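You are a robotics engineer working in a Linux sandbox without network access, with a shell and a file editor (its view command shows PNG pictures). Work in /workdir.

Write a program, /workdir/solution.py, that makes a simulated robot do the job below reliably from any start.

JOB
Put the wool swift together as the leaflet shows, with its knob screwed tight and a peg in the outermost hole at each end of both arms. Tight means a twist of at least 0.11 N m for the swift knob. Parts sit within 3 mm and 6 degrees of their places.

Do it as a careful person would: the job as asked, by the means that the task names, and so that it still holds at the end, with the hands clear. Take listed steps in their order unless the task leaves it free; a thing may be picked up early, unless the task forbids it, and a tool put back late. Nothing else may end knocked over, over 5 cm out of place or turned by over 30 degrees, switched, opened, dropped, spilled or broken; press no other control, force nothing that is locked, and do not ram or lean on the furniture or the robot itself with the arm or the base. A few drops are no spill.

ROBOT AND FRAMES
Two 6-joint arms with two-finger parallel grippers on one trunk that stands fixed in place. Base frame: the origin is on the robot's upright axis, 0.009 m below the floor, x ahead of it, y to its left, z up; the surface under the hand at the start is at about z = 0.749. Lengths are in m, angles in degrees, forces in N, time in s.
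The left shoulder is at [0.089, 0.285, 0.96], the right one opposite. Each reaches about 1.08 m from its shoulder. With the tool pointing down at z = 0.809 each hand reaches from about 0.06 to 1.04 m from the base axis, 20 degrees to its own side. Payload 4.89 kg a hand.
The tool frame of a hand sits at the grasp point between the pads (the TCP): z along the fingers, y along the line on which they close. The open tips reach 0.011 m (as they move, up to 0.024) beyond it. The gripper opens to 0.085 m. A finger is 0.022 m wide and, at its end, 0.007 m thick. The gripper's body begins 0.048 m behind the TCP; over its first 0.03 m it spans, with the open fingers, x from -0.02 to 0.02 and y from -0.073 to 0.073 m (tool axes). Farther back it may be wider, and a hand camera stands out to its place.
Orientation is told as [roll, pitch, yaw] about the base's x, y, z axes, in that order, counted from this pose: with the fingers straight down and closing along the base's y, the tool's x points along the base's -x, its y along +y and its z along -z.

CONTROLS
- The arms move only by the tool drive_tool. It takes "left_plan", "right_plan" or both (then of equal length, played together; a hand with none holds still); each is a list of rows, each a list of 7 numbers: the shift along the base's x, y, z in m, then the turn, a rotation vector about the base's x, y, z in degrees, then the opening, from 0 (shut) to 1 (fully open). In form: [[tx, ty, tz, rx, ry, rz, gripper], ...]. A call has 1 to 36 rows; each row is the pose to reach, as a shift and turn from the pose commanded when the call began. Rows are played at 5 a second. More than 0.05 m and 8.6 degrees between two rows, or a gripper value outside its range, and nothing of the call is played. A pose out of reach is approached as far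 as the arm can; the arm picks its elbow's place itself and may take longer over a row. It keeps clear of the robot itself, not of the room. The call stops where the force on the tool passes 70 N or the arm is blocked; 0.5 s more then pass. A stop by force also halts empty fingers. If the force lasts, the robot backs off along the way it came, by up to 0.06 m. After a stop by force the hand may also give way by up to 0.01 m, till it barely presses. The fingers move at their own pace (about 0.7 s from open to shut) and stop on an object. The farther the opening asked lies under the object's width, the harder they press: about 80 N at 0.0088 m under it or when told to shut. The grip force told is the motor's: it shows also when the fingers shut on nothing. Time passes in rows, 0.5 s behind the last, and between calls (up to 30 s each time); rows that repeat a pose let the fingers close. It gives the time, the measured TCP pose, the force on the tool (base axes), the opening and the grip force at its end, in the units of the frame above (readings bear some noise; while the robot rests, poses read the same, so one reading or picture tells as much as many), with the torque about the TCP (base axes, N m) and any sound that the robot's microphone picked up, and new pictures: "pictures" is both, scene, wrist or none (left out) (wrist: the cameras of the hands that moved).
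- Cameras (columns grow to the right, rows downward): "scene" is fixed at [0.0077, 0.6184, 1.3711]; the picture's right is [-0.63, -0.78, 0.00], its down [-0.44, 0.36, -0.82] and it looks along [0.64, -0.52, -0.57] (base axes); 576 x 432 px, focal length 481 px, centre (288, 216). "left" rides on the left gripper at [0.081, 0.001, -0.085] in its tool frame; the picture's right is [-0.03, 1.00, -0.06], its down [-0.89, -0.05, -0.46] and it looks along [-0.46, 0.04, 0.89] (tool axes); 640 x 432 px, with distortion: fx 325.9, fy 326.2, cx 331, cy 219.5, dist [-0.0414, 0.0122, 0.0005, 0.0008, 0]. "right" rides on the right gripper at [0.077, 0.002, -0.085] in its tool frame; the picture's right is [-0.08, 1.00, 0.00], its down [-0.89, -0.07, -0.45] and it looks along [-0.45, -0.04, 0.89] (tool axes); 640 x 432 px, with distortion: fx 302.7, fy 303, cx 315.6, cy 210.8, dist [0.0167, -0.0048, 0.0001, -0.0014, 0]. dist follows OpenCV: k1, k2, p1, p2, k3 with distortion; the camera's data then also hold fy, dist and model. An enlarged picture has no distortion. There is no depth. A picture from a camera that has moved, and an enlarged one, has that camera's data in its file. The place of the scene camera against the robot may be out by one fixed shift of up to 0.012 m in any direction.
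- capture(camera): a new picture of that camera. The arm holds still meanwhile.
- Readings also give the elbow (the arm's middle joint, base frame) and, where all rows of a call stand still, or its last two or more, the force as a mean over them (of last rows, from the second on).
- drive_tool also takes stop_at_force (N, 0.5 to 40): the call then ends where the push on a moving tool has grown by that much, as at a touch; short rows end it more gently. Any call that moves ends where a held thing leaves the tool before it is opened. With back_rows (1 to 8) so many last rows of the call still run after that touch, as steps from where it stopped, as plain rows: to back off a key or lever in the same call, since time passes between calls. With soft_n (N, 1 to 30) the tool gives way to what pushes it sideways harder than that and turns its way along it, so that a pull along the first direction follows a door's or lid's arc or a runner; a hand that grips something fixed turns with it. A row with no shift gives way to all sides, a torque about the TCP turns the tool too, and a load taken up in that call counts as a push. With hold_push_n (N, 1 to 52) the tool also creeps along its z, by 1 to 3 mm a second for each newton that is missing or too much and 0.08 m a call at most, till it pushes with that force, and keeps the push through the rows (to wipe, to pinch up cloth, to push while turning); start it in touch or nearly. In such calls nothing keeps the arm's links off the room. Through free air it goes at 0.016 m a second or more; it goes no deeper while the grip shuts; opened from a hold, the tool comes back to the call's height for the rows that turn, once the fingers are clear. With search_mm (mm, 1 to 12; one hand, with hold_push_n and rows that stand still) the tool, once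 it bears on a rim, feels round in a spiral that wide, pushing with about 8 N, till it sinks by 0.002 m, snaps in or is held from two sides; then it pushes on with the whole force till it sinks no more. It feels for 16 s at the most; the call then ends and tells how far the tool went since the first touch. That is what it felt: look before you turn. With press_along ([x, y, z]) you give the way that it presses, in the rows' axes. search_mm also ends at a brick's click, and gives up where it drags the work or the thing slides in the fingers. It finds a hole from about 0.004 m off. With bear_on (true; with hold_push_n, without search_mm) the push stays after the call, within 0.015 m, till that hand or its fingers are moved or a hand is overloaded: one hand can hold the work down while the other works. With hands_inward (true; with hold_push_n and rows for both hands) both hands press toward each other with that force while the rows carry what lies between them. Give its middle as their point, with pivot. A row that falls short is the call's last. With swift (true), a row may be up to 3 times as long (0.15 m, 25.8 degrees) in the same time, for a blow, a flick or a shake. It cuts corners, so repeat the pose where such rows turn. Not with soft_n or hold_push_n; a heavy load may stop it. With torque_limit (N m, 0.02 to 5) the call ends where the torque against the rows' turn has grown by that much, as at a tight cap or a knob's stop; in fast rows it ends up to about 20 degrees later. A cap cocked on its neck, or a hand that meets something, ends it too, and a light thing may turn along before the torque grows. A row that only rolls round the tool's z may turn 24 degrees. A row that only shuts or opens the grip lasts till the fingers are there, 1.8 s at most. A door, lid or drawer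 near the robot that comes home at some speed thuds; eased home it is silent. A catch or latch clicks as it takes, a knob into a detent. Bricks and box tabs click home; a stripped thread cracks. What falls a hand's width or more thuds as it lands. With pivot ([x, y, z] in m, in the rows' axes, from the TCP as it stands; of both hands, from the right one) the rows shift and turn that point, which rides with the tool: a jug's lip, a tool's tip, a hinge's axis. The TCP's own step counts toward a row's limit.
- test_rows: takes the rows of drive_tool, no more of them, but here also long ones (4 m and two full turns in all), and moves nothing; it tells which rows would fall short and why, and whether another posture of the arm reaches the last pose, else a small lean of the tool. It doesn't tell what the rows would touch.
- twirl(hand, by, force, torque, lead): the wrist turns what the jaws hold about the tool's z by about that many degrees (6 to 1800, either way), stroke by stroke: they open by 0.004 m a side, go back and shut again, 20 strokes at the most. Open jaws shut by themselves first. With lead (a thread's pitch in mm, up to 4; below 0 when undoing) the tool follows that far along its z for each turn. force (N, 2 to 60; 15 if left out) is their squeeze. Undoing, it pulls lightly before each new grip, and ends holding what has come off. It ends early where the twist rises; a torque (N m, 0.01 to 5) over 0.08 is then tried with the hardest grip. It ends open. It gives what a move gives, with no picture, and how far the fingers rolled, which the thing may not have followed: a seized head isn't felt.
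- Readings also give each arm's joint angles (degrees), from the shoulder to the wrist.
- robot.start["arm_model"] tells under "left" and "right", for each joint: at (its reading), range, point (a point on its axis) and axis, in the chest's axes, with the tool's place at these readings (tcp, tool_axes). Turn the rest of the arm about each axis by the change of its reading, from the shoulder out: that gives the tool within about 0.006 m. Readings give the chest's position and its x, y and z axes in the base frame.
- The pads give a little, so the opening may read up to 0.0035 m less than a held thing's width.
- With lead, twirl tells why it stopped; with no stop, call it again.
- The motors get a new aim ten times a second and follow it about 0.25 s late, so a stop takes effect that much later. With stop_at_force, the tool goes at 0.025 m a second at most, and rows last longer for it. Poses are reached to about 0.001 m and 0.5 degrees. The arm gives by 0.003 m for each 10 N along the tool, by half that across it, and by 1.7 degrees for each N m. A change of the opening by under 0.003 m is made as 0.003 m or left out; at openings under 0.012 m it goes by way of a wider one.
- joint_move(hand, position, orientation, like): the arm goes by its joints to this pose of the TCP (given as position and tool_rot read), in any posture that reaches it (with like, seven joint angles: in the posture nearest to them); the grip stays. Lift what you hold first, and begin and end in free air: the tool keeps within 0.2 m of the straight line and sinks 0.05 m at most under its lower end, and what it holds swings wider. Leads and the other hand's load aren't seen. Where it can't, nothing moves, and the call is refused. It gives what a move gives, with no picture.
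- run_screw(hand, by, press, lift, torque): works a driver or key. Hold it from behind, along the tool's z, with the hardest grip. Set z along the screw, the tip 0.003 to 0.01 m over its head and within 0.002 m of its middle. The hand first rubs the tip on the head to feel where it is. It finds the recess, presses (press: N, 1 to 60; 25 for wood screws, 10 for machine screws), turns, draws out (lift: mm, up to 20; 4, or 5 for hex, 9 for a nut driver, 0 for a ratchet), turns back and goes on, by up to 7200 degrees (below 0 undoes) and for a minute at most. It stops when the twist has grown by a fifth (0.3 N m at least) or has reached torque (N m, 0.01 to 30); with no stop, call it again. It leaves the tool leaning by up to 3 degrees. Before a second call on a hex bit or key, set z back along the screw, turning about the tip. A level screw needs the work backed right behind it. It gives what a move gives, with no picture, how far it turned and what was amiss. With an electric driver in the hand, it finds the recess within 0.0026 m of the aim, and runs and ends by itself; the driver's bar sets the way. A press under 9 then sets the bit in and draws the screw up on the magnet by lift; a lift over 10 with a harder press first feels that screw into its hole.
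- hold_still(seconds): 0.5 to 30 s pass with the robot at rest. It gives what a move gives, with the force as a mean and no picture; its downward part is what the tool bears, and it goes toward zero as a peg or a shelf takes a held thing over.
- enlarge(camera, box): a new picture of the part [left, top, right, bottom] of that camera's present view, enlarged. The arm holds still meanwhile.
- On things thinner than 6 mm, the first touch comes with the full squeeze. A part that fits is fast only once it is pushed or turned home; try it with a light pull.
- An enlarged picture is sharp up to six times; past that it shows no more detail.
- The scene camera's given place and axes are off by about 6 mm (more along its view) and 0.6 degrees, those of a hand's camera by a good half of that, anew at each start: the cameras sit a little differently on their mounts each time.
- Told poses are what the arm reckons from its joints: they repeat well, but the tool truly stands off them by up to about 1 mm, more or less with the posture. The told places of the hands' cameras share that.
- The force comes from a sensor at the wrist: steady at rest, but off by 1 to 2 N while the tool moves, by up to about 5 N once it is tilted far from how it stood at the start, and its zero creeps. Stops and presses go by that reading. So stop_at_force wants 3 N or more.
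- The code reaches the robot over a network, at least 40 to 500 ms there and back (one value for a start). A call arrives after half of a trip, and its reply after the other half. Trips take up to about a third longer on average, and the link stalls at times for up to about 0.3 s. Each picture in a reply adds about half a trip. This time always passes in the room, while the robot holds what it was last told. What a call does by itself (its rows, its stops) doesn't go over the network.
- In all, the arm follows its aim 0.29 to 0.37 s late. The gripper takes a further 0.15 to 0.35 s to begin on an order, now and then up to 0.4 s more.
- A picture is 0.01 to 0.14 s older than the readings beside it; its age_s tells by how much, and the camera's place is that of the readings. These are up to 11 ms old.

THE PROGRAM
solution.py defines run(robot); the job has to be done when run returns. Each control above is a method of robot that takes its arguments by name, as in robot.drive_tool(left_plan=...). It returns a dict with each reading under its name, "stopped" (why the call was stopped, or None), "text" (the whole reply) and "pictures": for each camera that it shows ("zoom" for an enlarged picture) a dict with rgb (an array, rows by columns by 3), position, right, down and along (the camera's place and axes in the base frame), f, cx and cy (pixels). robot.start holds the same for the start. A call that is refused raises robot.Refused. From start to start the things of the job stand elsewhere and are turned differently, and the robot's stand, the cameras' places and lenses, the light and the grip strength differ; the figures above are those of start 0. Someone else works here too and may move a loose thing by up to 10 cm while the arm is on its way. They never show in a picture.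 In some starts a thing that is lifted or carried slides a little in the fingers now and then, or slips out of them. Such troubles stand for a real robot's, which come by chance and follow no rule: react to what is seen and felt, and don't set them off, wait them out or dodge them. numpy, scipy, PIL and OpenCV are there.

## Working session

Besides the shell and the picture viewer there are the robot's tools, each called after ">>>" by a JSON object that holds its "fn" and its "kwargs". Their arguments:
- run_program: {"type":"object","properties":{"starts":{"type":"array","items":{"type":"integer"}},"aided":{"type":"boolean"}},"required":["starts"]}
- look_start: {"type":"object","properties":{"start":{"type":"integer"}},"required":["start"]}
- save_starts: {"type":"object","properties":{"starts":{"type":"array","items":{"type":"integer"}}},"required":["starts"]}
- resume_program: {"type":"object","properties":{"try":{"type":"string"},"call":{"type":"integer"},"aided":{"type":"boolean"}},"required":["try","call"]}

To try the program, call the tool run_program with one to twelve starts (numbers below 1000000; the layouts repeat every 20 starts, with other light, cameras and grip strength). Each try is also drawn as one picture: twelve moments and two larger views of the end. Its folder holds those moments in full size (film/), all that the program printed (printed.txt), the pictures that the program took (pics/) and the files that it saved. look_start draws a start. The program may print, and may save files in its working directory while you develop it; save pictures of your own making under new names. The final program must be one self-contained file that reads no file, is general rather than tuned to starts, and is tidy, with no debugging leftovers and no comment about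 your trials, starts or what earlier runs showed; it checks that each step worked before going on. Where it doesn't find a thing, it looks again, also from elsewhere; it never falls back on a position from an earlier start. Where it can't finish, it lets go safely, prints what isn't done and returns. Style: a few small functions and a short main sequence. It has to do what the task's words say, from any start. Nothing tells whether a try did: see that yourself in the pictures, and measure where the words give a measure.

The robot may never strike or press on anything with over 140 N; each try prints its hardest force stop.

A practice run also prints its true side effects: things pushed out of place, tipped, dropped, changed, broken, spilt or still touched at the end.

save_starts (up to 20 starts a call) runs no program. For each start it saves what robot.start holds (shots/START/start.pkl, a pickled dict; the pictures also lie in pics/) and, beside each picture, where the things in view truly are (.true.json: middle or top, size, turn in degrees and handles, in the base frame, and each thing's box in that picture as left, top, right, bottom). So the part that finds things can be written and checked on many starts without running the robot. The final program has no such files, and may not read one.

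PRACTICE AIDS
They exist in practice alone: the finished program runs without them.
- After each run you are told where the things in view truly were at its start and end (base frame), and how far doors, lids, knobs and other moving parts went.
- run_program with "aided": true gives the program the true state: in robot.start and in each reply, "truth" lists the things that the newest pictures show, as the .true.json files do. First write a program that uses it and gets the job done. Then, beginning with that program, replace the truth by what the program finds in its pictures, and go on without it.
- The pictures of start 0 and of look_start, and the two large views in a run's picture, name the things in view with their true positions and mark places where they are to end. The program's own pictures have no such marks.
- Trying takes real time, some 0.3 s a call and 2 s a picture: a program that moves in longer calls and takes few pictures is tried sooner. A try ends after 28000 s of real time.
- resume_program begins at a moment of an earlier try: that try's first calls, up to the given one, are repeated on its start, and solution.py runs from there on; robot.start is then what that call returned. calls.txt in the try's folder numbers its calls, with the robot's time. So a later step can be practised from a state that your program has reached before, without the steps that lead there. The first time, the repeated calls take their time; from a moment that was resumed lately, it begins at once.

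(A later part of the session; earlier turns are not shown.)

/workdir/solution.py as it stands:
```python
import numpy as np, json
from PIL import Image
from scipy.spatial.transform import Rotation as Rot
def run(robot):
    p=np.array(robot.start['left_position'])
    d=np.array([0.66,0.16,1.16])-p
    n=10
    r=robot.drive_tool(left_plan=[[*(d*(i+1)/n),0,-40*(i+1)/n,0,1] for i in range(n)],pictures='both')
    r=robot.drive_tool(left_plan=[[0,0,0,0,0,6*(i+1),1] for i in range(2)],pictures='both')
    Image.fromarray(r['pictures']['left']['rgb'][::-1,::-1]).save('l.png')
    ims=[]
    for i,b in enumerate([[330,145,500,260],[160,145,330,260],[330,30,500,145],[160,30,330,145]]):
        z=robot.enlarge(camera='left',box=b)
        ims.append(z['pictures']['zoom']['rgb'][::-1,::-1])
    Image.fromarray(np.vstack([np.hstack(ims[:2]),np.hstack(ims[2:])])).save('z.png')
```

View /workdir/runs/003_start0/z.png

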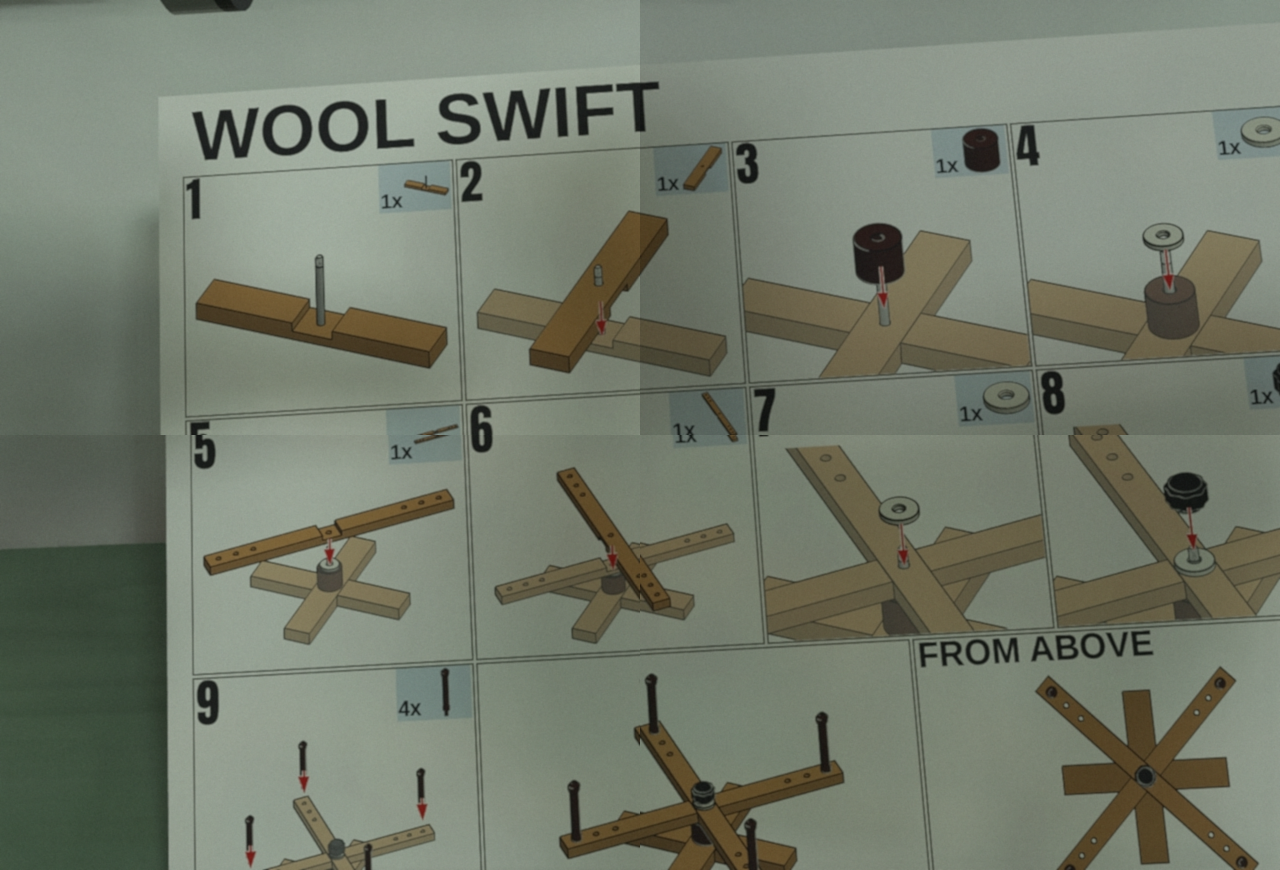

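```bash
cd /workdir && cat > work/lib0.py <<'E'
import numpy as np, json, pickle, cv2
from PIL import Image
from scipy.spatial.transform import Rotation as Rot
R0=np.diag([-1.,1,-1])
def ori(yaw=0,pitch=0,roll=0): return Rot.from_euler('xyz',[roll,pitch,yaw],degrees=True).as_matrix()@R0
class Hand:
    def __init__(s,robot,side):
        s.robot=robot; s.side=side; s.open=min(1,robot.start[side+'_width']/0.085); s.upd(robot.start)
        if robot.start[side+'_finger_force']>5: s.open=0
        pic=robot.start['pictures'].get(side) or robot.capture(camera=side)['pictures'][side]
        s.K=pic
        s.cam_t=s.R.T@(pic['position']-s.p); s.cam_R=s.R.T@np.array([pic['right'],pic['down'],pic['along']]).T
    def upd(s,r):
        s.r=r; s.p=np.array(r[s.side+'_position']); a=r[s.side+'_tool_rot']; s.R=ori(a[2],a[1],a[0]); s.yaw=a[2]
        s.f=np.array(r[s.side+'_ft_force']); s.w=r[s.side+'_width']; s.tq=np.array(r[s.side+'_wrist_torque'])
        return r
    def go(s,p=None,R=None,open=None,step=0.045,settle=1,**kw):
        d=np.zeros(3) if p is None else np.array(p)-s.p
        rv=np.zeros(3) if R is None else Rot.from_matrix(R@s.R.T).as_rotvec(degrees=True)
        if open is not None: s.open=open
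        n=int(max(1,np.ceil(np.linalg.norm(d)/step),np.ceil(np.linalg.norm(rv)/8)))
        rows=[[*map(float,d*(i+1)/n),*map(float,rv*(i+1)/n),float(s.open)] for i in range(n)]
        rows+=[rows[-1]]*settle
        return s.upd(s.robot.drive_tool(**{s.side+'_plan':rows},**kw))
    def cam(s): return s.p+s.R@s.cam_t, s.R@s.cam_R
    def px(s,P):
        c,R=s.cam(); q=R.T@(np.array(P)-c); return np.array([s.K['cx']+s.K['f']*q[0]/q[2],s.K['cy']+s.K['f']*q[1]/q[2]]),q[2]
    def zoom(s,P,half):
        (u,v),d=s.px(P); h=max(36,half*s.K['f']/d); w=h*640/432
        u=np.clip(u,w,640-w); v=np.clip(v,h,432-h)
        return s.robot.enlarge(camera=s.side,box=[int(u-w),int(v-h),int(u+w),int(v+h)])['pictures']['zoom']
    def say(s,t=''):
        r=s.r; print(t,s.side,'t',r['time_s'],'p',s.p,'rot',r[s.side+'_tool_rot'],'F',s.f,'T',s.tq,'w',s.w,'g',r[s.side+'_finger_force'],'stop',r['stopped'], {k:v for k,v in r.items() if not k.startswith(('left','right','chest')) and k not in('stopped','text','time_s','truth','pictures')})
def things(r,name): return [t for t in r['truth'] if t['name']==name]
E
cp work/lib0.py solution.py; cat >> solution.py <<'E'
def run(robot):
    L=Hand(robot,'left'); R=Hand(robot,'right')
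    T=lambda n,i=0: np.array(things(robot.start,n)[i]['centre'])
    ims=[]
    def look(H,P,half,pitch,dist,yaw=0):
        Rt=ori(yaw,pitch); a=(Rt@H.cam_R)[:,2]
        H.go(P-a*dist-Rt@H.cam_t,Rt); H.say()
        ims.append(cv2.resize(H.zoom(P,half)['rgb'],(640,432))[::-1,::-1])
    look(L,T('swift washer'),0.03,-40,0.3)
    look(L,T('swift spacer'),0.03,-10,0.22)
    look(L,T('swift arm'),0.03,-10,0.22)
    L.go([0.5,0.4,1.1],ori())
    look(R,T('swift knob'),0.025,-10,0.22)
    look(R,T('swift knob'),0.025,-40,0.26)
    R.go([0.5,0.0,1.0],ori())
    look(R,T('swift spindle foot'),0.055,-30,0.25)
    ims.append(cv2.resize(R.zoom(T('swift spindle foot')+[0,0,0.04],0.01)['rgb'],(640,432))[::-1,::-1])
    look(R,T('swift peg',1),0.07,-30,0.28)
    R.go([0.5,0.0,1.0],ori())
    P=T('swift spindle foot')+[0,0,0.045]
    R.go(P+[0,0,0.04],ori())
    ims.append(cv2.resize(R.zoom(P,0.01)['rgb'],(640,432))[::-1,::-1])
    Image.fromarray(np.vstack([np.hstack(ims[i:i+3]) for i in (0,3,6)])).save('z.png')
E
```

```text
(no output)
```

>>> {"fn": "run_program", "kwargs": {"starts": [0], "aided": true}}

```text
start 0: the program ran to its end; ended at 24 s after 20 calls; force stops 0; side effects: none; picture: runs/004_start0/film.png
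truly, at the start (base frame, m): swift spindle foot middle [0.688, 0.1, 0.794], turned -26.0 degrees; swift cross foot middle [0.519, -0.234, 0.759], turned -66.0 degrees; swift spacer middle [0.565, 0.293, 0.765], turned -63.0 degrees; swift arm middle [0.518, 0.228, 0.757], turned -87.0 degrees; swift arm middle [0.431, 0.226, 0.757], turned -77.0 degrees; swift washer middle [0.67, 0.458, 0.767], turned 47.0 degrees; swift washer middle [0.713, 0.418, 0.767], turned -151.0 degrees; swift peg middle [0.72, -0.071, 0.81], turned 72.0 degrees; swift peg middle [0.742, -0.115, 0.81], turned 171.0 degrees; swift peg middle [0.764, -0.159, 0.81], turned 30.0 degrees; swift peg middle [0.785, -0.202, 0.81], turned -33.0 degrees; swift knob middle [0.448, -0.024, 0.76], turned -113.0 degrees; swift peg block middle [0.753, -0.137, 0.76], turned -64.0 degrees; washer rest middle [0.691, 0.438, 0.759], turned -43.0 degrees
truly, at the end (base frame, m): swift spindle foot middle [0.688, 0.1, 0.794], turned -26.0 degrees; swift cross foot middle [0.519, -0.234, 0.759], turned -66.0 degrees; swift spacer middle [0.565, 0.293, 0.765], turned -63.0 degrees; swift arm middle [0.518, 0.228, 0.757], turned -87.0 degrees; swift arm middle [0.431, 0.226, 0.757], turned -77.0 degrees; swift washer middle [0.67, 0.458, 0.767], turned 47.0 degrees; swift washer middle [0.713, 0.418, 0.767], turned -151.0 degrees; swift peg middle [0.72, -0.071, 0.81], turned 72.0 degrees; swift peg middle [0.742, -0.115, 0.81], turned 171.0 degrees; swift peg middle [0.764, -0.159, 0.81], turned 30.0 degrees; swift peg middle [0.785, -0.202, 0.81], turned -33.0 degrees; swift knob middle [0.448, -0.024, 0.76], turned -113.0 degrees; wool swift leaflet middle [0.933, 0.201, 0.889], turned -77.0 degrees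; swift peg block middle [0.753, -0.137, 0.76], turned -64.0 degrees; washer rest middle [0.691, 0.438, 0.759], turned -43.0 degrees
 left t 2.1 p [0.5107 0.4462 0.8704] rot [-0.1, -39.8, -0.2] F [-0.7 -0.5  1. ] T [0.1  0.04 0.03] w 0.0853 g 0.1 stop None {}
 left t 4.1 p [0.5261 0.2847 0.871 ] rot [0.2, -10.3, 0.4] F [0.7 0.  0.4] T [ 0.01  0.13 -0.01] w 0.0853 g 0.1 stop None {}
 left t 5.8 p [0.4808 0.2194 0.8633] rot [-0.2, -10.1, -0.1] F [0.7 0.  0.2] T [ 0.01  0.11 -0.02] w 0.0853 g 0.1 stop None {}
 right t 10.5 p [ 0.4079 -0.0188  0.8667] rot [-0.1, -9.8, -0.1] F [ 0.5  0.1 -0.7] T [-0.01  0.03  0.  ] w 0.0853 g 0.0 stop None {}
 right t 12.6 p [ 0.3229 -0.0165  0.8496] rot [-0.1, -40.1, 0.0] F [ 0.7 -0.8 -3.4] T [ 0.1  -0.23  0.07] w 0.0853 g 0.1 stop None {}
 right t 16.8 p [0.588  0.1067 0.8978] rot [-0.4, -30.2, 0.0] F [ 0.6 -0.5 -2.8] T [ 0.06 -0.13  0.03] w 0.0853 g 0.1 stop None {}
 right t 19.3 p [ 0.6183 -0.1067  0.9305] rot [0.3, -30.1, -0.2] F [ 0.3 -0.3 -2.4] T [ 0.03 -0.12  0.01] w 0.0853 g 0.1 stop None {}
```

View /workdir/runs/004_start0/z.png

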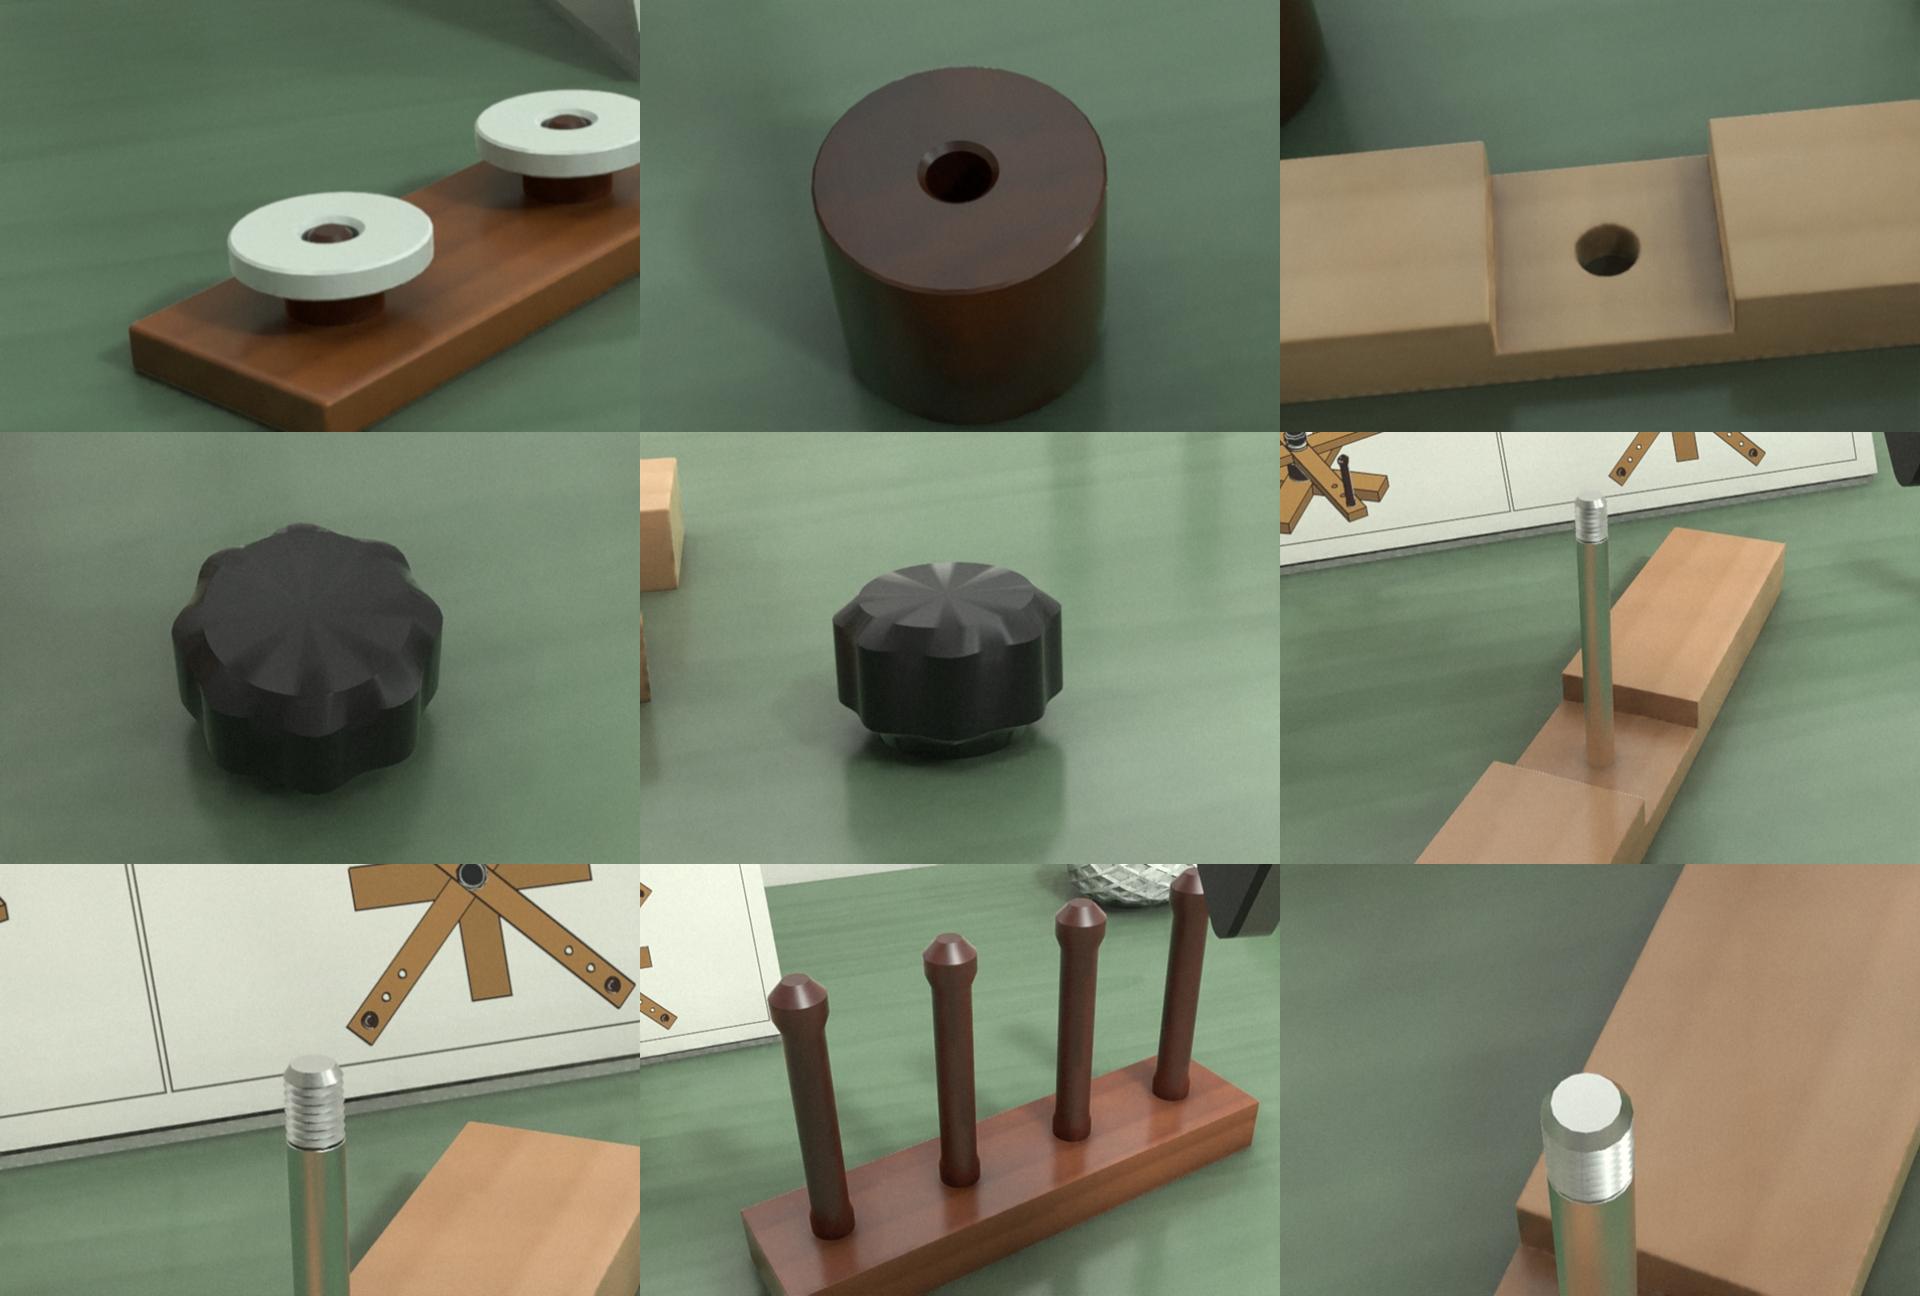

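```bash
cd /workdir && cat >> work/lib0.py <<'E'
def wrap(a,m=360): return (a+m/2)%m-m/2
def u(a): return np.array([np.cos(np.radians(a)),np.sin(np.radians(a)),0])
Z=np.array([0,0,1.])
class W:
    def __init__(s,robot): s.robot=robot; s.tr=robot.capture(camera='scene')['truth']
    def get(s,name,fresh=True):
        if fresh: s.tr=s.robot.capture(camera='scene')['truth']
        return [t for t in s.tr if t['name']==name]
def travel(H,p,yaw,zs=0.99,open=None):
    H.go([*H.p[:2],max(zs,H.p[2])],settle=0)
    H.go([*p[:2],zs],ori(yaw),open=open,settle=0)
    H.go(p,ori(yaw),step=0.03)
def park(H):
    H.go([*H.p[:2],1.05],settle=0); H.go([0.5,0.55 if H.side=='left' else -0.4,1.05],ori(0))
def pick(H,p,yaw,w):
    travel(H,p+0.04*Z,yaw,open=min(1,(w+0.022)/0.085))
    H.go(p,ori(yaw),stop_at_force=8); H.say('at grasp')
    H.go(open=0,settle=4); H.say('closed')
    H.go(H.p+0.04*Z,step=0.008,pictures='wrist'); H.say('lifted')
def insert(H,p,yaw,zend,w):
    travel(H,p+0.004*Z,yaw); H.go(p+0.004*Z,ori(yaw),pictures='wrist'); H.say('over')
    H.go(p-0.006*Z,step=0.002,stop_at_force=4); H.say('entered')
    if H.r['stopped']:
        H.go(settle=2,hold_push_n=6,search_mm=4); H.say('search'); print(H.r['text'][:300])
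    H.go([*H.p[:2],zend-0.003],step=0.003,stop_at_force=5); H.say('down to %.4f'%zend)
    if H.p[2]>zend+0.002:
        H.go(settle=10,hold_push_n=10,soft_n=2); H.say('push')
def release(H,w):
    H.go(open=(w+0.014)/0.085,settle=3); H.say('open')
    H.go(H.p+0.08*Z,step=0.02,pictures='wrist')
E
cp work/lib0.py solution.py; cat >> solution.py <<'E'
def run(robot):
    L=Hand(robot,'left'); R=Hand(robot,'right'); w=W(robot); T0=robot.start
    tz=things(T0,'swift spindle foot')[0]['foot_top_z'][0]
    park(L)
    f=things(T0,'swift spindle foot')[0]; c=np.array([*f['centre'][:2],tz+0.027])
    pick(R,c+0.042*u(f['yaw']),f['yaw'],0.043)
    c2=np.array([0.685,0.1,tz+0.027])
    R.go(c2+0.042*u(10)+0.01*Z,ori(10)); R.go(c2+0.042*u(10)-0.003*Z,step=0.002,stop_at_force=4); R.say('set'); release(R,0.043)
    x=things(T0,'swift cross foot')[0]; c=np.array([*x['centre'][:2],tz+0.027])
    pick(R,c+0.042*u(x['yaw']),x['yaw'],0.043)
    f=w.get('swift spindle foot')[0]; print(f)
    S=np.array([*f['centre'][:2],f['foot_top_z'][1]]); yaw=wrap(f['yaw']+90,180)
    insert(R,S+0.042*u(yaw)+(0.027-0.010)*Z,yaw,tz+0.027,0.043); release(R,0.043); park(R)
    x=things(T0,'swift spacer')[0]
    pick(L,np.array([*x['centre'][:2],tz+0.042]),0,0.038)
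    f=w.get('swift spindle foot')[0]; print(f,w.get('swift cross foot',False)); S[:2]=f['centre'][:2]
    insert(L,S+0.042*Z,0,tz+0.0195+0.042,0.038); release(L,0.038)
    x=things(T0,'swift washer')[0]
    pick(L,np.array([*x['centre'][:2],x['foot_top_z'][0]+0.023]),-43,0.03)
    f=w.get('swift spindle foot')[0]; print(f,w.get('swift spacer',False)); S[:2]=f['centre'][:2]
    insert(L,S+0.023*Z,0,tz+0.053+0.024,0.03); release(L,0.03)
    for i in (0,1):
        x=things(T0,'swift arm')[i]; c=np.array([*x['centre'][:2],tz+0.027])
        pick(L,c+0.042*u(x['yaw']),x['yaw'],0.031)
        f=w.get('swift spindle foot')[0]; print(f,w.get('swift washer',False),w.get('swift arm',False)); S[:2]=f['centre'][:2]
        yaw=f['yaw']-45 if i==0 else w.get('swift arm',False)[0]['yaw']+90
        insert(L,S+0.042*u(yaw)+(0.027-0.008*i)*Z,yaw,tz+0.058+0.027,0.031); release(L,0.031)
    x=things(T0,'swift washer')[1]
    pick(L,np.array([*x['centre'][:2],x['foot_top_z'][0]+0.023]),-43,0.03)
    f=w.get('swift spindle foot')[0]; print(f,w.get('swift arm',False)); S[:2]=f['centre'][:2]
    insert(L,S+0.023*Z,10,tz+0.074+0.024,0.03); release(L,0.03); park(L)
    x=things(T0,'swift knob')[0]
    pick(R,np.array([*x['centre'][:2],tz+0.028]),0,0.032)
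    f=w.get('swift spindle foot')[0]; print(f,w.get('swift washer',False)); S[:2]=f['centre'][:2]
    travel(R,S+0.04*Z,0)
E
```

```text
(no output)
```

>>> {"fn": "run_program", "kwargs": {"starts": [0], "aided": true}}

```text
start 0: the program crashed; ended at 112 s after 52 calls; force stops 0; side effects: sw washer0 is still touched; picture: runs/005_start0/film.png
truly, at the start (base frame, m): swift spindle foot middle [0.688, 0.1, 0.794], turned -26.0 degrees; swift cross foot middle [0.519, -0.234, 0.759], turned -66.0 degrees; swift spacer middle [0.565, 0.293, 0.765], turned -63.0 degrees; swift arm middle [0.518, 0.228, 0.757], turned -87.0 degrees; swift arm middle [0.431, 0.226, 0.757], turned -77.0 degrees; swift washer middle [0.67, 0.458, 0.767], turned 47.0 degrees; swift washer middle [0.713, 0.418, 0.767], turned -151.0 degrees; swift peg middle [0.72, -0.071, 0.81], turned 72.0 degrees; swift peg middle [0.742, -0.115, 0.81], turned 171.0 degrees; swift peg middle [0.764, -0.159, 0.81], turned 30.0 degrees; swift peg middle [0.785, -0.202, 0.81], turned -33.0 degrees; swift knob middle [0.448, -0.024, 0.76], turned -113.0 degrees; swift peg block middle [0.753, -0.137, 0.76], turned -64.0 degrees; washer rest middle [0.691, 0.438, 0.759], turned -43.0 degrees
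truly, at the end (base frame, m): 
t [0.1, -0.1, -79.0] F [-0.3  0.1  0.6] T [-0.02 -0.07  0.01] w 0.0572 g 0.2 stop None {}
at grasp left t 71.3 p [0.5648 0.2927 0.791 ] rot [0.1, 0.0, 0.0] F [ 1.2 -0.2  0.1] T [0.04 0.19 0.02] w 0.0604 g 0.0 stop None {}
closed left t 73.9 p [0.5648 0.2927 0.7911] rot [0.1, 0.0, 0.0] F [ 1.1 -0.1  0.6] T [0.03 0.15 0.02] w 0.0384 g 79.5 stop None {}
lifted left t 76.1 p [0.5647 0.2927 0.8311] rot [0.1, 0.0, 0.0] F [ 0.3 -0.4  0.3] T [ 0.07  0.03 -0.01] w 0.0384 g 79.8 stop None {}
{'name': 'swift spindle foot', 'centre': [0.686, 0.1, 0.794], 'size': [0.255, 0.043, 0.09], 'yaw': 11.0, 'tilt': 0, 'foot_top_z': [0.749, 0.839]} [{'name': 'swift cross foot', 'centre': [0.686, 0.1, 0.759], 'size': [0.255, 0.043, 0.02], 'yaw': -79.0, 'tilt': 180, 'foot_top_z': [0.749, 0.768]}]
over left t 84.7 p [0.686  0.0999 0.885 ] rot [0.1, 0.0, 0.0] F [ 0.2 -0.5 -0.1] T [0.07 0.05 0.01] w 0.0384 g 79.0 stop None {}
entered left t 87.0 p [0.6862 0.0998 0.8752] rot [0.1, 0.0, 0.0] F [ 0.7 -0.5 -0.3] T [0.07 0.11 0.01] w 0.0384 g 80.2 stop None {}
down to 0.8105 left t 92.5 p [0.6862 0.0998 0.8109] rot [0.1, 0.0, 0.0] F [ 0.8 -1.4  0.3] T [0.21 0.11 0.01] w 0.0384 g 79.8 stop stopped in row 24 (left hand): the force on the tool changed by as much as was asked; the commanded pose now lies on the row's line, as far along as the tool got {'stopped in row 24 (left hand)': "the force on the tool changed by as much as was asked; the commanded pose now lies on the row's line, as far along as the tool got"}
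open left t 94.7 p [0.6862 0.0998 0.8109] rot [0.1, 0.0, 0.0] F [ 0.5 -1.2  0.1] T [0.18 0.07 0.02] w 0.052 g 0.1 stop None {}
at grasp left t 106.9 p [0.6704 0.4581 0.7873] rot [-0.1, 0.0, -43.2] F [ 1.  -0.9  0. ] T [0.14 0.17 0.03] w 0.052 g 0.0 stop None {}
closed left t 109.3 p [0.6702 0.4582 0.7874] rot [-0.1, 0.2, -43.2] F [ 1.  -0.4  0.2] T [0.08 0.15 0.02] w 0.0312 g 79.2 stop None {}
lifted left t 111.5 p [0.67   0.4582 0.827 ] rot [-0.1, 0.2, -43.2] F [ 0.2 -0.3  0. ] T [ 0.04  0.02 -0.01] w 0.0312 g 80.0 stop None {}
Traceback (most recent call last):
  File "solution.py", line 84, in run
    f=w.get('swift spindle foot')[0]; print(f,w.get('swift spacer',False)); S[:2]=f['centre'][:2]
      ~~~~~~~~~~~~~~~~~~~~~~~~~~~^^^
IndexError: list index out of range
```

```bash
cd /workdir; cut -c1-190 runs/005_start0/printed.txt | head -22; sed -i "s/'stop',r\['stopped'\], {k.*$/'stop',(r['stopped'] or '')[:70])/" work/lib0.py; python3 - <<'E'
s=open('solution.py').read()
body=s[s.index('def run(robot)'):]
lib=open('work/lib0.py').read()
lib=lib.replace("        return [t for t in s.tr if t['name']==name]","        x=[t for t in s.tr if t['name']==name]\n        if len(x)>=len(s.__dict__.get(name,[])): s.__dict__[name]=x\n        return s.__dict__[name]")
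open('work/lib0.py','w').write(lib)
open('solution.py','w').write(lib+body)
E
```

```text
at grasp right t 11.1 p [0.7251 0.0819 0.7753] rot [-0.1, 0.3, -26.4] F [-0.2  0.3  0.5] T [-0.03 -0.04  0.02] w 0.0652 g 0.1 stop None {}
closed right t 13.5 p [0.7249 0.0817 0.7756] rot [0.2, 0.2, -26.3] F [-1.  -0.6  3.3] T [0.01 0.36 0.05] w 0.0432 g 77.4 stop None {}
lifted right t 15.7 p [0.7251 0.082  0.8157] rot [0.3, 0.0, -26.4] F [ 0.2 -0.2 -3.1] T [-0.01 -0.07 -0.01] w 0.0432 g 77.8 stop None {}
set right t 20.2 p [0.726  0.1073 0.7758] rot [-0.2, 0.1, 10.1] F [ 0.8 -0.5 -1.9] T [0.1  0.02 0.02] w 0.0432 g 78.1 stop stopped in row 8 (right hand): the force on the tool changed by as 
open right t 22.2 p [0.726  0.1073 0.7758] rot [-0.2, 0.1, 10.1] F [ 0.5 -0.1 -0.2] T [0.02 0.06 0.01] w 0.0576 g 0.0 stop None {}
at grasp right t 33.1 p [ 0.5361 -0.272   0.7758] rot [0.0, -0.1, -66.1] F [ 0.2 -0.2  0.6] T [0.04 0.02 0.02] w 0.0656 g 0.0 stop None {}
closed right t 35.7 p [ 0.5361 -0.272   0.7758] rot [0.1, -0.1, -66.1] F [0.3 0.  0.3] T [-0.03  0.    0.03] w 0.0432 g 78.0 stop None {}
lifted right t 37.9 p [ 0.5359 -0.2714  0.8154] rot [-0.6, -0.1, -66.1] F [ 0.1  0.1 -1.7] T [-0.05 -0.03 -0.02] w 0.0432 g 78.1 stop None {}
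{'name': 'swift spindle foot', 'centre': [0.686, 0.1, 0.794], 'size': [0.255, 0.043, 0.09], 'yaw': 11.0, 'tilt': 0, 'foot_top_z': [0.749, 0.839]}
over right t 45.5 p [0.6939 0.0583 0.8607] rot [0.0, -0.1, -79.0] F [-0.1  0.  -1.1] T [-0.04 -0.04  0.01] w 0.0432 g 77.9 stop None {}
entered right t 47.8 p [0.6945 0.0589 0.8495] rot [0.0, -0.1, -79.0] F [ 0.4  0.1 -1.2] T [-0.05  0.04  0.01] w 0.0432 g 78.1 stop None {}
down to 0.7760 right t 54.0 p [0.6944 0.0586 0.7756] rot [0.0, -0.1, -79.0] F [-0.7 -0.2  1. ] T [ 0.25 -0.02  0.09] w 0.0432 g 78.4 stop stopped in row 27 (right hand): the force on the too
open right t 56.2 p [0.6944 0.0586 0.7756] rot [0.1, -0.1, -79.0] F [-0.3  0.1  0.6] T [-0.02 -0.07  0.01] w 0.0572 g 0.2 stop None {}
at grasp left t 71.3 p [0.5648 0.2927 0.791 ] rot [0.1, 0.0, 0.0] F [ 1.2 -0.2  0.1] T [0.04 0.19 0.02] w 0.0604 g 0.0 stop None {}
closed left t 73.9 p [0.5648 0.2927 0.7911] rot [0.1, 0.0, 0.0] F [ 1.1 -0.1  0.6] T [0.03 0.15 0.02] w 0.0384 g 79.5 stop None {}
lifted left t 76.1 p [0.5647 0.2927 0.8311] rot [0.1, 0.0, 0.0] F [ 0.3 -0.4  0.3] T [ 0.07  0.03 -0.01] w 0.0384 g 79.8 stop None {}
{'name': 'swift spindle foot', 'centre': [0.686, 0.1, 0.794], 'size': [0.255, 0.043, 0.09], 'yaw': 11.0, 'tilt': 0, 'foot_top_z': [0.749, 0.839]} [{'name': 'swift cross foot', 'centre': [0.6
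over left t 84.7 p [0.686  0.0999 0.885 ] rot [0.1, 0.0, 0.0] F [ 0.2 -0.5 -0.1] T [0.07 0.05 0.01] w 0.0384 g 79.0 stop None {}
entered left t 87.0 p [0.6862 0.0998 0.8752] rot [0.1, 0.0, 0.0] F [ 0.7 -0.5 -0.3] T [0.07 0.11 0.01] w 0.0384 g 80.2 stop None {}
down to 0.8105 left t 92.5 p [0.6862 0.0998 0.8109] rot [0.1, 0.0, 0.0] F [ 0.8 -1.4  0.3] T [0.21 0.11 0.01] w 0.0384 g 79.8 stop stopped in row 24 (left hand): the force on the tool change
open left t 94.7 p [0.6862 0.0998 0.8109] rot [0.1, 0.0, 0.0] F [ 0.5 -1.2  0.1] T [0.18 0.07 0.02] w 0.052 g 0.1 stop None {}
at grasp left t 106.9 p [0.6704 0.4581 0.7873] rot [-0.1, 0.0, -43.2] F [ 1.  -0.9  0. ] T [0.14 0.17 0.03] w 0.052 g 0.0 stop None {}
```

>>> {"fn": "run_program", "kwargs": {"starts": [0], "aided": true}}

```text
start 0: the program ran to its end; ended at 244 s after 117 calls; force stops 0; side effects: sw knob is still touched; picture: runs/006_start0/film.png
truly, at the start (base frame, m): swift spindle foot middle [0.688, 0.1, 0.794], turned -26.0 degrees; swift cross foot middle [0.519, -0.234, 0.759], turned -66.0 degrees; swift spacer middle [0.565, 0.293, 0.765], turned -63.0 degrees; swift arm middle [0.518, 0.228, 0.757], turned -87.0 degrees; swift arm middle [0.431, 0.226, 0.757], turned -77.0 degrees; swift washer middle [0.67, 0.458, 0.767], turned 47.0 degrees; swift washer middle [0.713, 0.418, 0.767], turned -151.0 degrees; swift peg middle [0.72, -0.071, 0.81], turned 72.0 degrees; swift peg middle [0.742, -0.115, 0.81], turned 171.0 degrees; swift peg middle [0.764, -0.159, 0.81], turned 30.0 degrees; swift peg middle [0.785, -0.202, 0.81], turned -33.0 degrees; swift knob middle [0.448, -0.024, 0.76], turned -113.0 degrees; swift peg block middle [0.753, -0.137, 0.76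], turned -64.0 degrees; washer rest middle [0.691, 0.438, 0.759], turned -43.0 degrees
truly, at the end (base frame, m): swift spindle foot middle [0.686, 0.1, 0.794], turned 10.0 degrees; swift cross foot middle [0.686, 0.1, 0.759], turned -80.0 degrees; swift spacer middle [0.685, 0.1, 0.785], turned -63.0 degrees; swift arm middle [0.686, 0.101, 0.814], turned -35.0 degrees; swift arm middle [0.686, 0.101, 0.814], turned 55.0 degrees; swift washer middle [0.686, 0.1, 0.824], turned -98.0 degrees; swift peg middle [0.72, -0.071, 0.81], turned 72.0 degrees; swift peg middle [0.742, -0.115, 0.81], turned 171.0 degrees; swift peg middle [0.764, -0.159, 0.81], turned 30.0 degrees; swift peg middle [0.785, -0.202, 0.81], turned -33.0 degrees; swift knob middle [0.686, 0.1, 0.86], turned -113.0 degrees; wool swift leaflet middle [0.933, 0.201, 0.889], turned -77.0 degrees; swift peg block middle [0.753, -0.137, 0.76], turned -64.0 degrees; washer rest middle [0.691, 0.438, 0.759], turned -43.0 degrees
ot [0.0, 0.2, 55.3] F [ 0.8 -0.6  1.3] T [0.06 0.11 0.03] w 0.0312 g 79.8 stop stopped in row 9 (left hand): the force on the tool changed by as much
open left t 188.1 p [0.7099 0.1348 0.8333] rot [0.0, 0.2, 55.3] F [ 0.8 -0.4  0.9] T [0.07 0.11 0.03] w 0.0456 g 0.2 stop 
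at grasp left t 199.2 p [0.7133 0.4178 0.7872] rot [-0.4, 0.2, -43.2] F [0.1 0.3 1.3] T [-0.03  0.01  0.02] w 0.0524 g 0.1 stop 
closed left t 201.7 p [0.7135 0.4177 0.7874] rot [-0.4, 0.0, -43.2] F [ 1.  -0.5  0.5] T [0.08 0.16 0.02] w 0.0296 g 79.7 stop 
lifted left t 203.9 p [0.7132 0.4175 0.827 ] rot [-0.4, 0.0, -43.2] F [ 0.9 -0.8  0.4] T [ 0.12  0.13 -0.02] w 0.0296 g 80.1 stop 
{'name': 'swift spindle foot', 'centre': [0.686, 0.1, 0.794], 'size': [0.255, 0.043, 0.09], 'yaw': 10.0, 'tilt': 0, 'foot_top_z': [0.749, 0.839]} [{'name': 'swift arm', 'centre': [0.686, 0.101, 0.814], 'size': [0.411, 0.031, 0.016], 'yaw': -35.0, 'tilt': 0, 'foot_top_z': [0.806, 0.822]}, {'name': 'swift arm', 'centre': [0.686, 0.101, 0.814], 'size': [0.411, 0.031, 0.016], 'yaw': 55.0, 'tilt': 180, 'foot_top_z': [0.806, 0.822]}]
over left t 213.2 p [0.6868 0.1002 0.8657] rot [-0.1, 0.3, 10.4] F [ 0.5 -0.4  0. ] T [0.05 0.06 0.02] w 0.0296 g 80.3 stop 
entered left t 215.3 p [0.686  0.0994 0.856 ] rot [-0.1, 0.3, 10.4] F [ 0.1 -0.1  0.2] T [0.02 0.03 0.01] w 0.0296 g 79.8 stop 
down to 0.8470 left t 217.2 p [0.6864 0.0993 0.8463] rot [-0.1, 0.3, 10.4] F [ 0.9 -0.3  1.1] T [0.08 0.14 0.02] w 0.0296 g 79.6 stop stopped in row 6 (left hand): the force on the tool changed by as much
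open left t 219.2 p [0.6864 0.0993 0.8464] rot [-0.1, 0.3, 10.4] F [ 1.3 -0.6  0.2] T [0.09 0.16 0.02] w 0.0444 g 0.1 stop 
at grasp right t 233.9 p [ 0.4482 -0.0241  0.7778] rot [0.0, 0.0, 0.3] F [-0.4  0.1  0.5] T [ 0.01 -0.06  0.03] w 0.0545 g 0.1 stop 
closed right t 236.3 p [ 0.4482 -0.0241  0.778 ] rot [0.1, 0.0, 0.2] F [0.  0.2 0.7] T [-0.01  0.    0.02] w 0.03 g 79.5 stop 
lifted right t 238.4 p [ 0.4487 -0.0238  0.8177] rot [0.1, 0.0, 0.2] F [-0.1  0.2 -0.7] T [-0.02 -0.01 -0.01] w 0.03 g 79.5 stop 
{'name': 'swift spindle foot', 'centre': [0.686, 0.1, 0.794], 'size': [0.255, 0.043, 0.09], 'yaw': 10.0, 'tilt': 0, 'foot_top_z': [0.749, 0.839]} [{'name': 'swift washer', 'centre': [0.686, 0.101, 0.804], 'size': [0.031, 0.03, 0.005], 'yaw': 90.0, 'tilt': 0, 'foot_top_z': [0.802, 0.807]}, {'name': 'swift washer', 'centre': [0.713, 0.418, 0.767], 'size': [0.031, 0.03, 0.005], 'yaw': -151.0, 'tilt': 0, 'foot_top_z': [0.764, 0.769]}]
```

View /workdir/runs/006_start0/film.png

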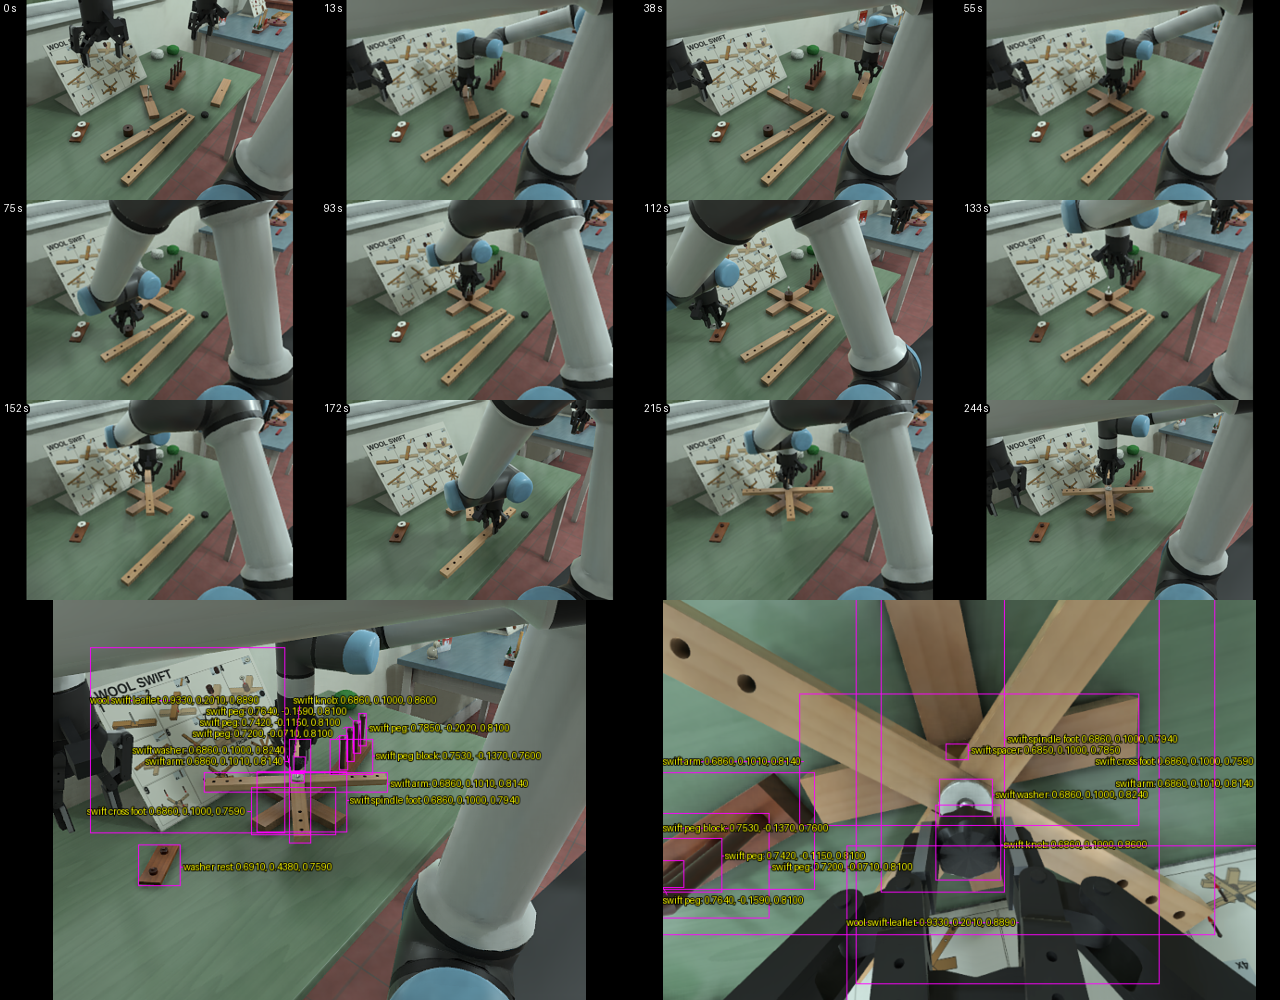

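```bash
cd /workdir; grep -v "^{" runs/006_start0/printed.txt | cut -c1-150 | sed -n 22,44p; tail -2 runs/006_start0/calls.txt
```

```text
lifted left t 112.0 p [0.6701 0.4582 0.8276] rot [-0.1, 0.1, -42.8] F [ 0.7 -0.6 -0.2] T [0.08 0.1  0.  ] w 0.0312 g 79.8 stop 
over left t 119.5 p [0.6847 0.0992 0.8665] rot [0.1, 0.0, -0.1] F [0.1 0.  0.3] T [0.01 0.01 0.02] w 0.0312 g 79.9 stop 
entered left t 121.8 p [0.685  0.1002 0.8557] rot [0.0, 0.0, -0.1] F [ 0.7 -0.4  0.2] T [0.05 0.09 0.03] w 0.0312 g 80.3 stop 
down to 0.8260 left t 125.0 p [0.6849 0.0999 0.8257] rot [0.0, 0.0, -0.1] F [ 0.8 -0.8  0.7] T [0.11 0.14 0.03] w 0.0312 g 79.6 stop stopped in row 12
open left t 127.0 p [0.6849 0.0999 0.8257] rot [0.0, 0.0, -0.1] F [ 1.  -0.6  0.8] T [0.08 0.17 0.03] w 0.0448 g 0.1 stop 
at grasp left t 137.7 p [0.5201 0.1865 0.776 ] rot [0.0, -0.1, -87.0] F [ 0.7 -0.2  0.4] T [0.03 0.11 0.01] w 0.0536 g 0.1 stop 
closed left t 140.1 p [0.5201 0.1864 0.7762] rot [0.0, -0.1, -87.0] F [-0.6 -1.1  2.4] T [0.34 0.09 0.09] w 0.0312 g 79.6 stop 
lifted left t 142.2 p [0.5196 0.1863 0.8158] rot [0.0, -0.2, -87.0] F [ 0.6 -0.5 -1.5] T [0.04 0.09 0.  ] w 0.0312 g 79.2 stop 
over left t 149.5 p [0.7201 0.0762 0.87  ] rot [-0.1, 0.0, -34.9] F [ 0.4 -0.1 -0.5] T [-0.01  0.01  0.02] w 0.0312 g 80.4 stop 
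entered left t 151.7 p [0.7203 0.0758 0.8595] rot [-0.1, 0.0, -34.9] F [ 0.8 -0.9 -0.7] T [0.1  0.07 0.02] w 0.0312 g 79.7 stop 
down to 0.8340 left t 154.8 p [0.7208 0.0756 0.8338] rot [-0.1, 0.2, -35.0] F [ 0.7 -0.8  0.8] T [ 0.12  0.14 -0.01] w 0.0312 g 79.5 stop stopped in r
open left t 156.7 p [0.7208 0.0756 0.8338] rot [-0.1, 0.2, -35.0] F [ 0.9 -0.9  0.1] T [0.12 0.12 0.  ] w 0.0456 g 0.1 stop 
at grasp left t 166.9 p [0.4401 0.1849 0.7758] rot [0.1, -0.2, -77.0] F [ 1.  -0.7  0.6] T [0.09 0.15 0.03] w 0.0536 g 0.1 stop 
closed left t 169.4 p [0.4401 0.1849 0.776 ] rot [0.1, -0.2, -77.0] F [ 0.6 -0.4  0.8] T [-0.07  0.08 -0.01] w 0.0312 g 80.1 stop 
lifted left t 171.8 p [0.44   0.1847 0.8151] rot [0.0, -0.2, -77.0] F [ 0.8 -0.2 -1.3] T [ 0.01  0.09 -0.01] w 0.0312 g 79.6 stop 
over left t 181.0 p [0.71   0.1343 0.8622] rot [0.1, 0.1, 55.2] F [ 1.   0.  -0.2] T [0.04 0.1  0.03] w 0.0312 g 79.8 stop 
entered left t 183.3 p [0.7105 0.1347 0.8526] rot [0.1, 0.1, 55.2] F [ 0.9  0.2 -1.3] T [-0.01  0.13  0.02] w 0.0312 g 79.5 stop 
down to 0.8340 left t 185.9 p [0.7099 0.1348 0.8333] rot [0.0, 0.2, 55.3] F [ 0.8 -0.6  1.3] T [0.06 0.11 0.03] w 0.0312 g 79.8 stop stopped in row 9 
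open left t 188.1 p [0.7099 0.1348 0.8333] rot [0.0, 0.2, 55.3] F [ 0.8 -0.4  0.9] T [0.07 0.11 0.03] w 0.0456 g 0.2 stop 
at grasp left t 199.2 p [0.7133 0.4178 0.7872] rot [-0.4, 0.2, -43.2] F [0.1 0.3 1.3] T [-0.03  0.01  0.02] w 0.0524 g 0.1 stop 
closed left t 201.7 p [0.7135 0.4177 0.7874] rot [-0.4, 0.0, -43.2] F [ 1.  -0.5  0.5] T [0.08 0.16 0.02] w 0.0296 g 79.7 stop 
lifted left t 203.9 p [0.7132 0.4175 0.827 ] rot [-0.4, 0.0, -43.2] F [ 0.9 -0.8  0.4] T [ 0.12  0.13 -0.02] w 0.0296 g 80.1 stop 
over left t 213.2 p [0.6868 0.1002 0.8657] rot [-0.1, 0.3, 10.4] F [ 0.5 -0.4  0. ] T [0.05 0.06 0.02] w 0.0296 g 80.3 stop 
116 242.3 s drive_tool
117 244.1 s drive_tool
```

```bash
cd /workdir && cp work/lib0.py solution.py; cat >> solution.py <<'E'
def run(robot):
    L=Hand(robot,'left'); R=Hand(robot,'right'); w=W(robot)
    def show():
        w.get('x')
        for n in ('swift spindle foot','swift arm','swift knob'): print([(t['centre'],t['yaw'],t['tilt'],t['foot_top_z']) for t in w.get(n,False)])
    def extra(r): print({k:v for k,v in r.items() if not k.startswith(('left','right','chest')) and k not in('text','time_s','truth','pictures')})
    R.go(R.p-0.025*Z,step=0.002,stop_at_force=4); R.say('touch'); show()
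    R.go(settle=3,hold_push_n=5); R.say('push'); extra(R.r)
    for i in range(4):
        r=R.upd(robot.twirl(hand='right',by=720,lead=1.25,torque=0.16)); R.say('twirl'); extra(r); show()
        if r['stopped']: break
    print(r['text'])
E
```

```text
(no output)
```

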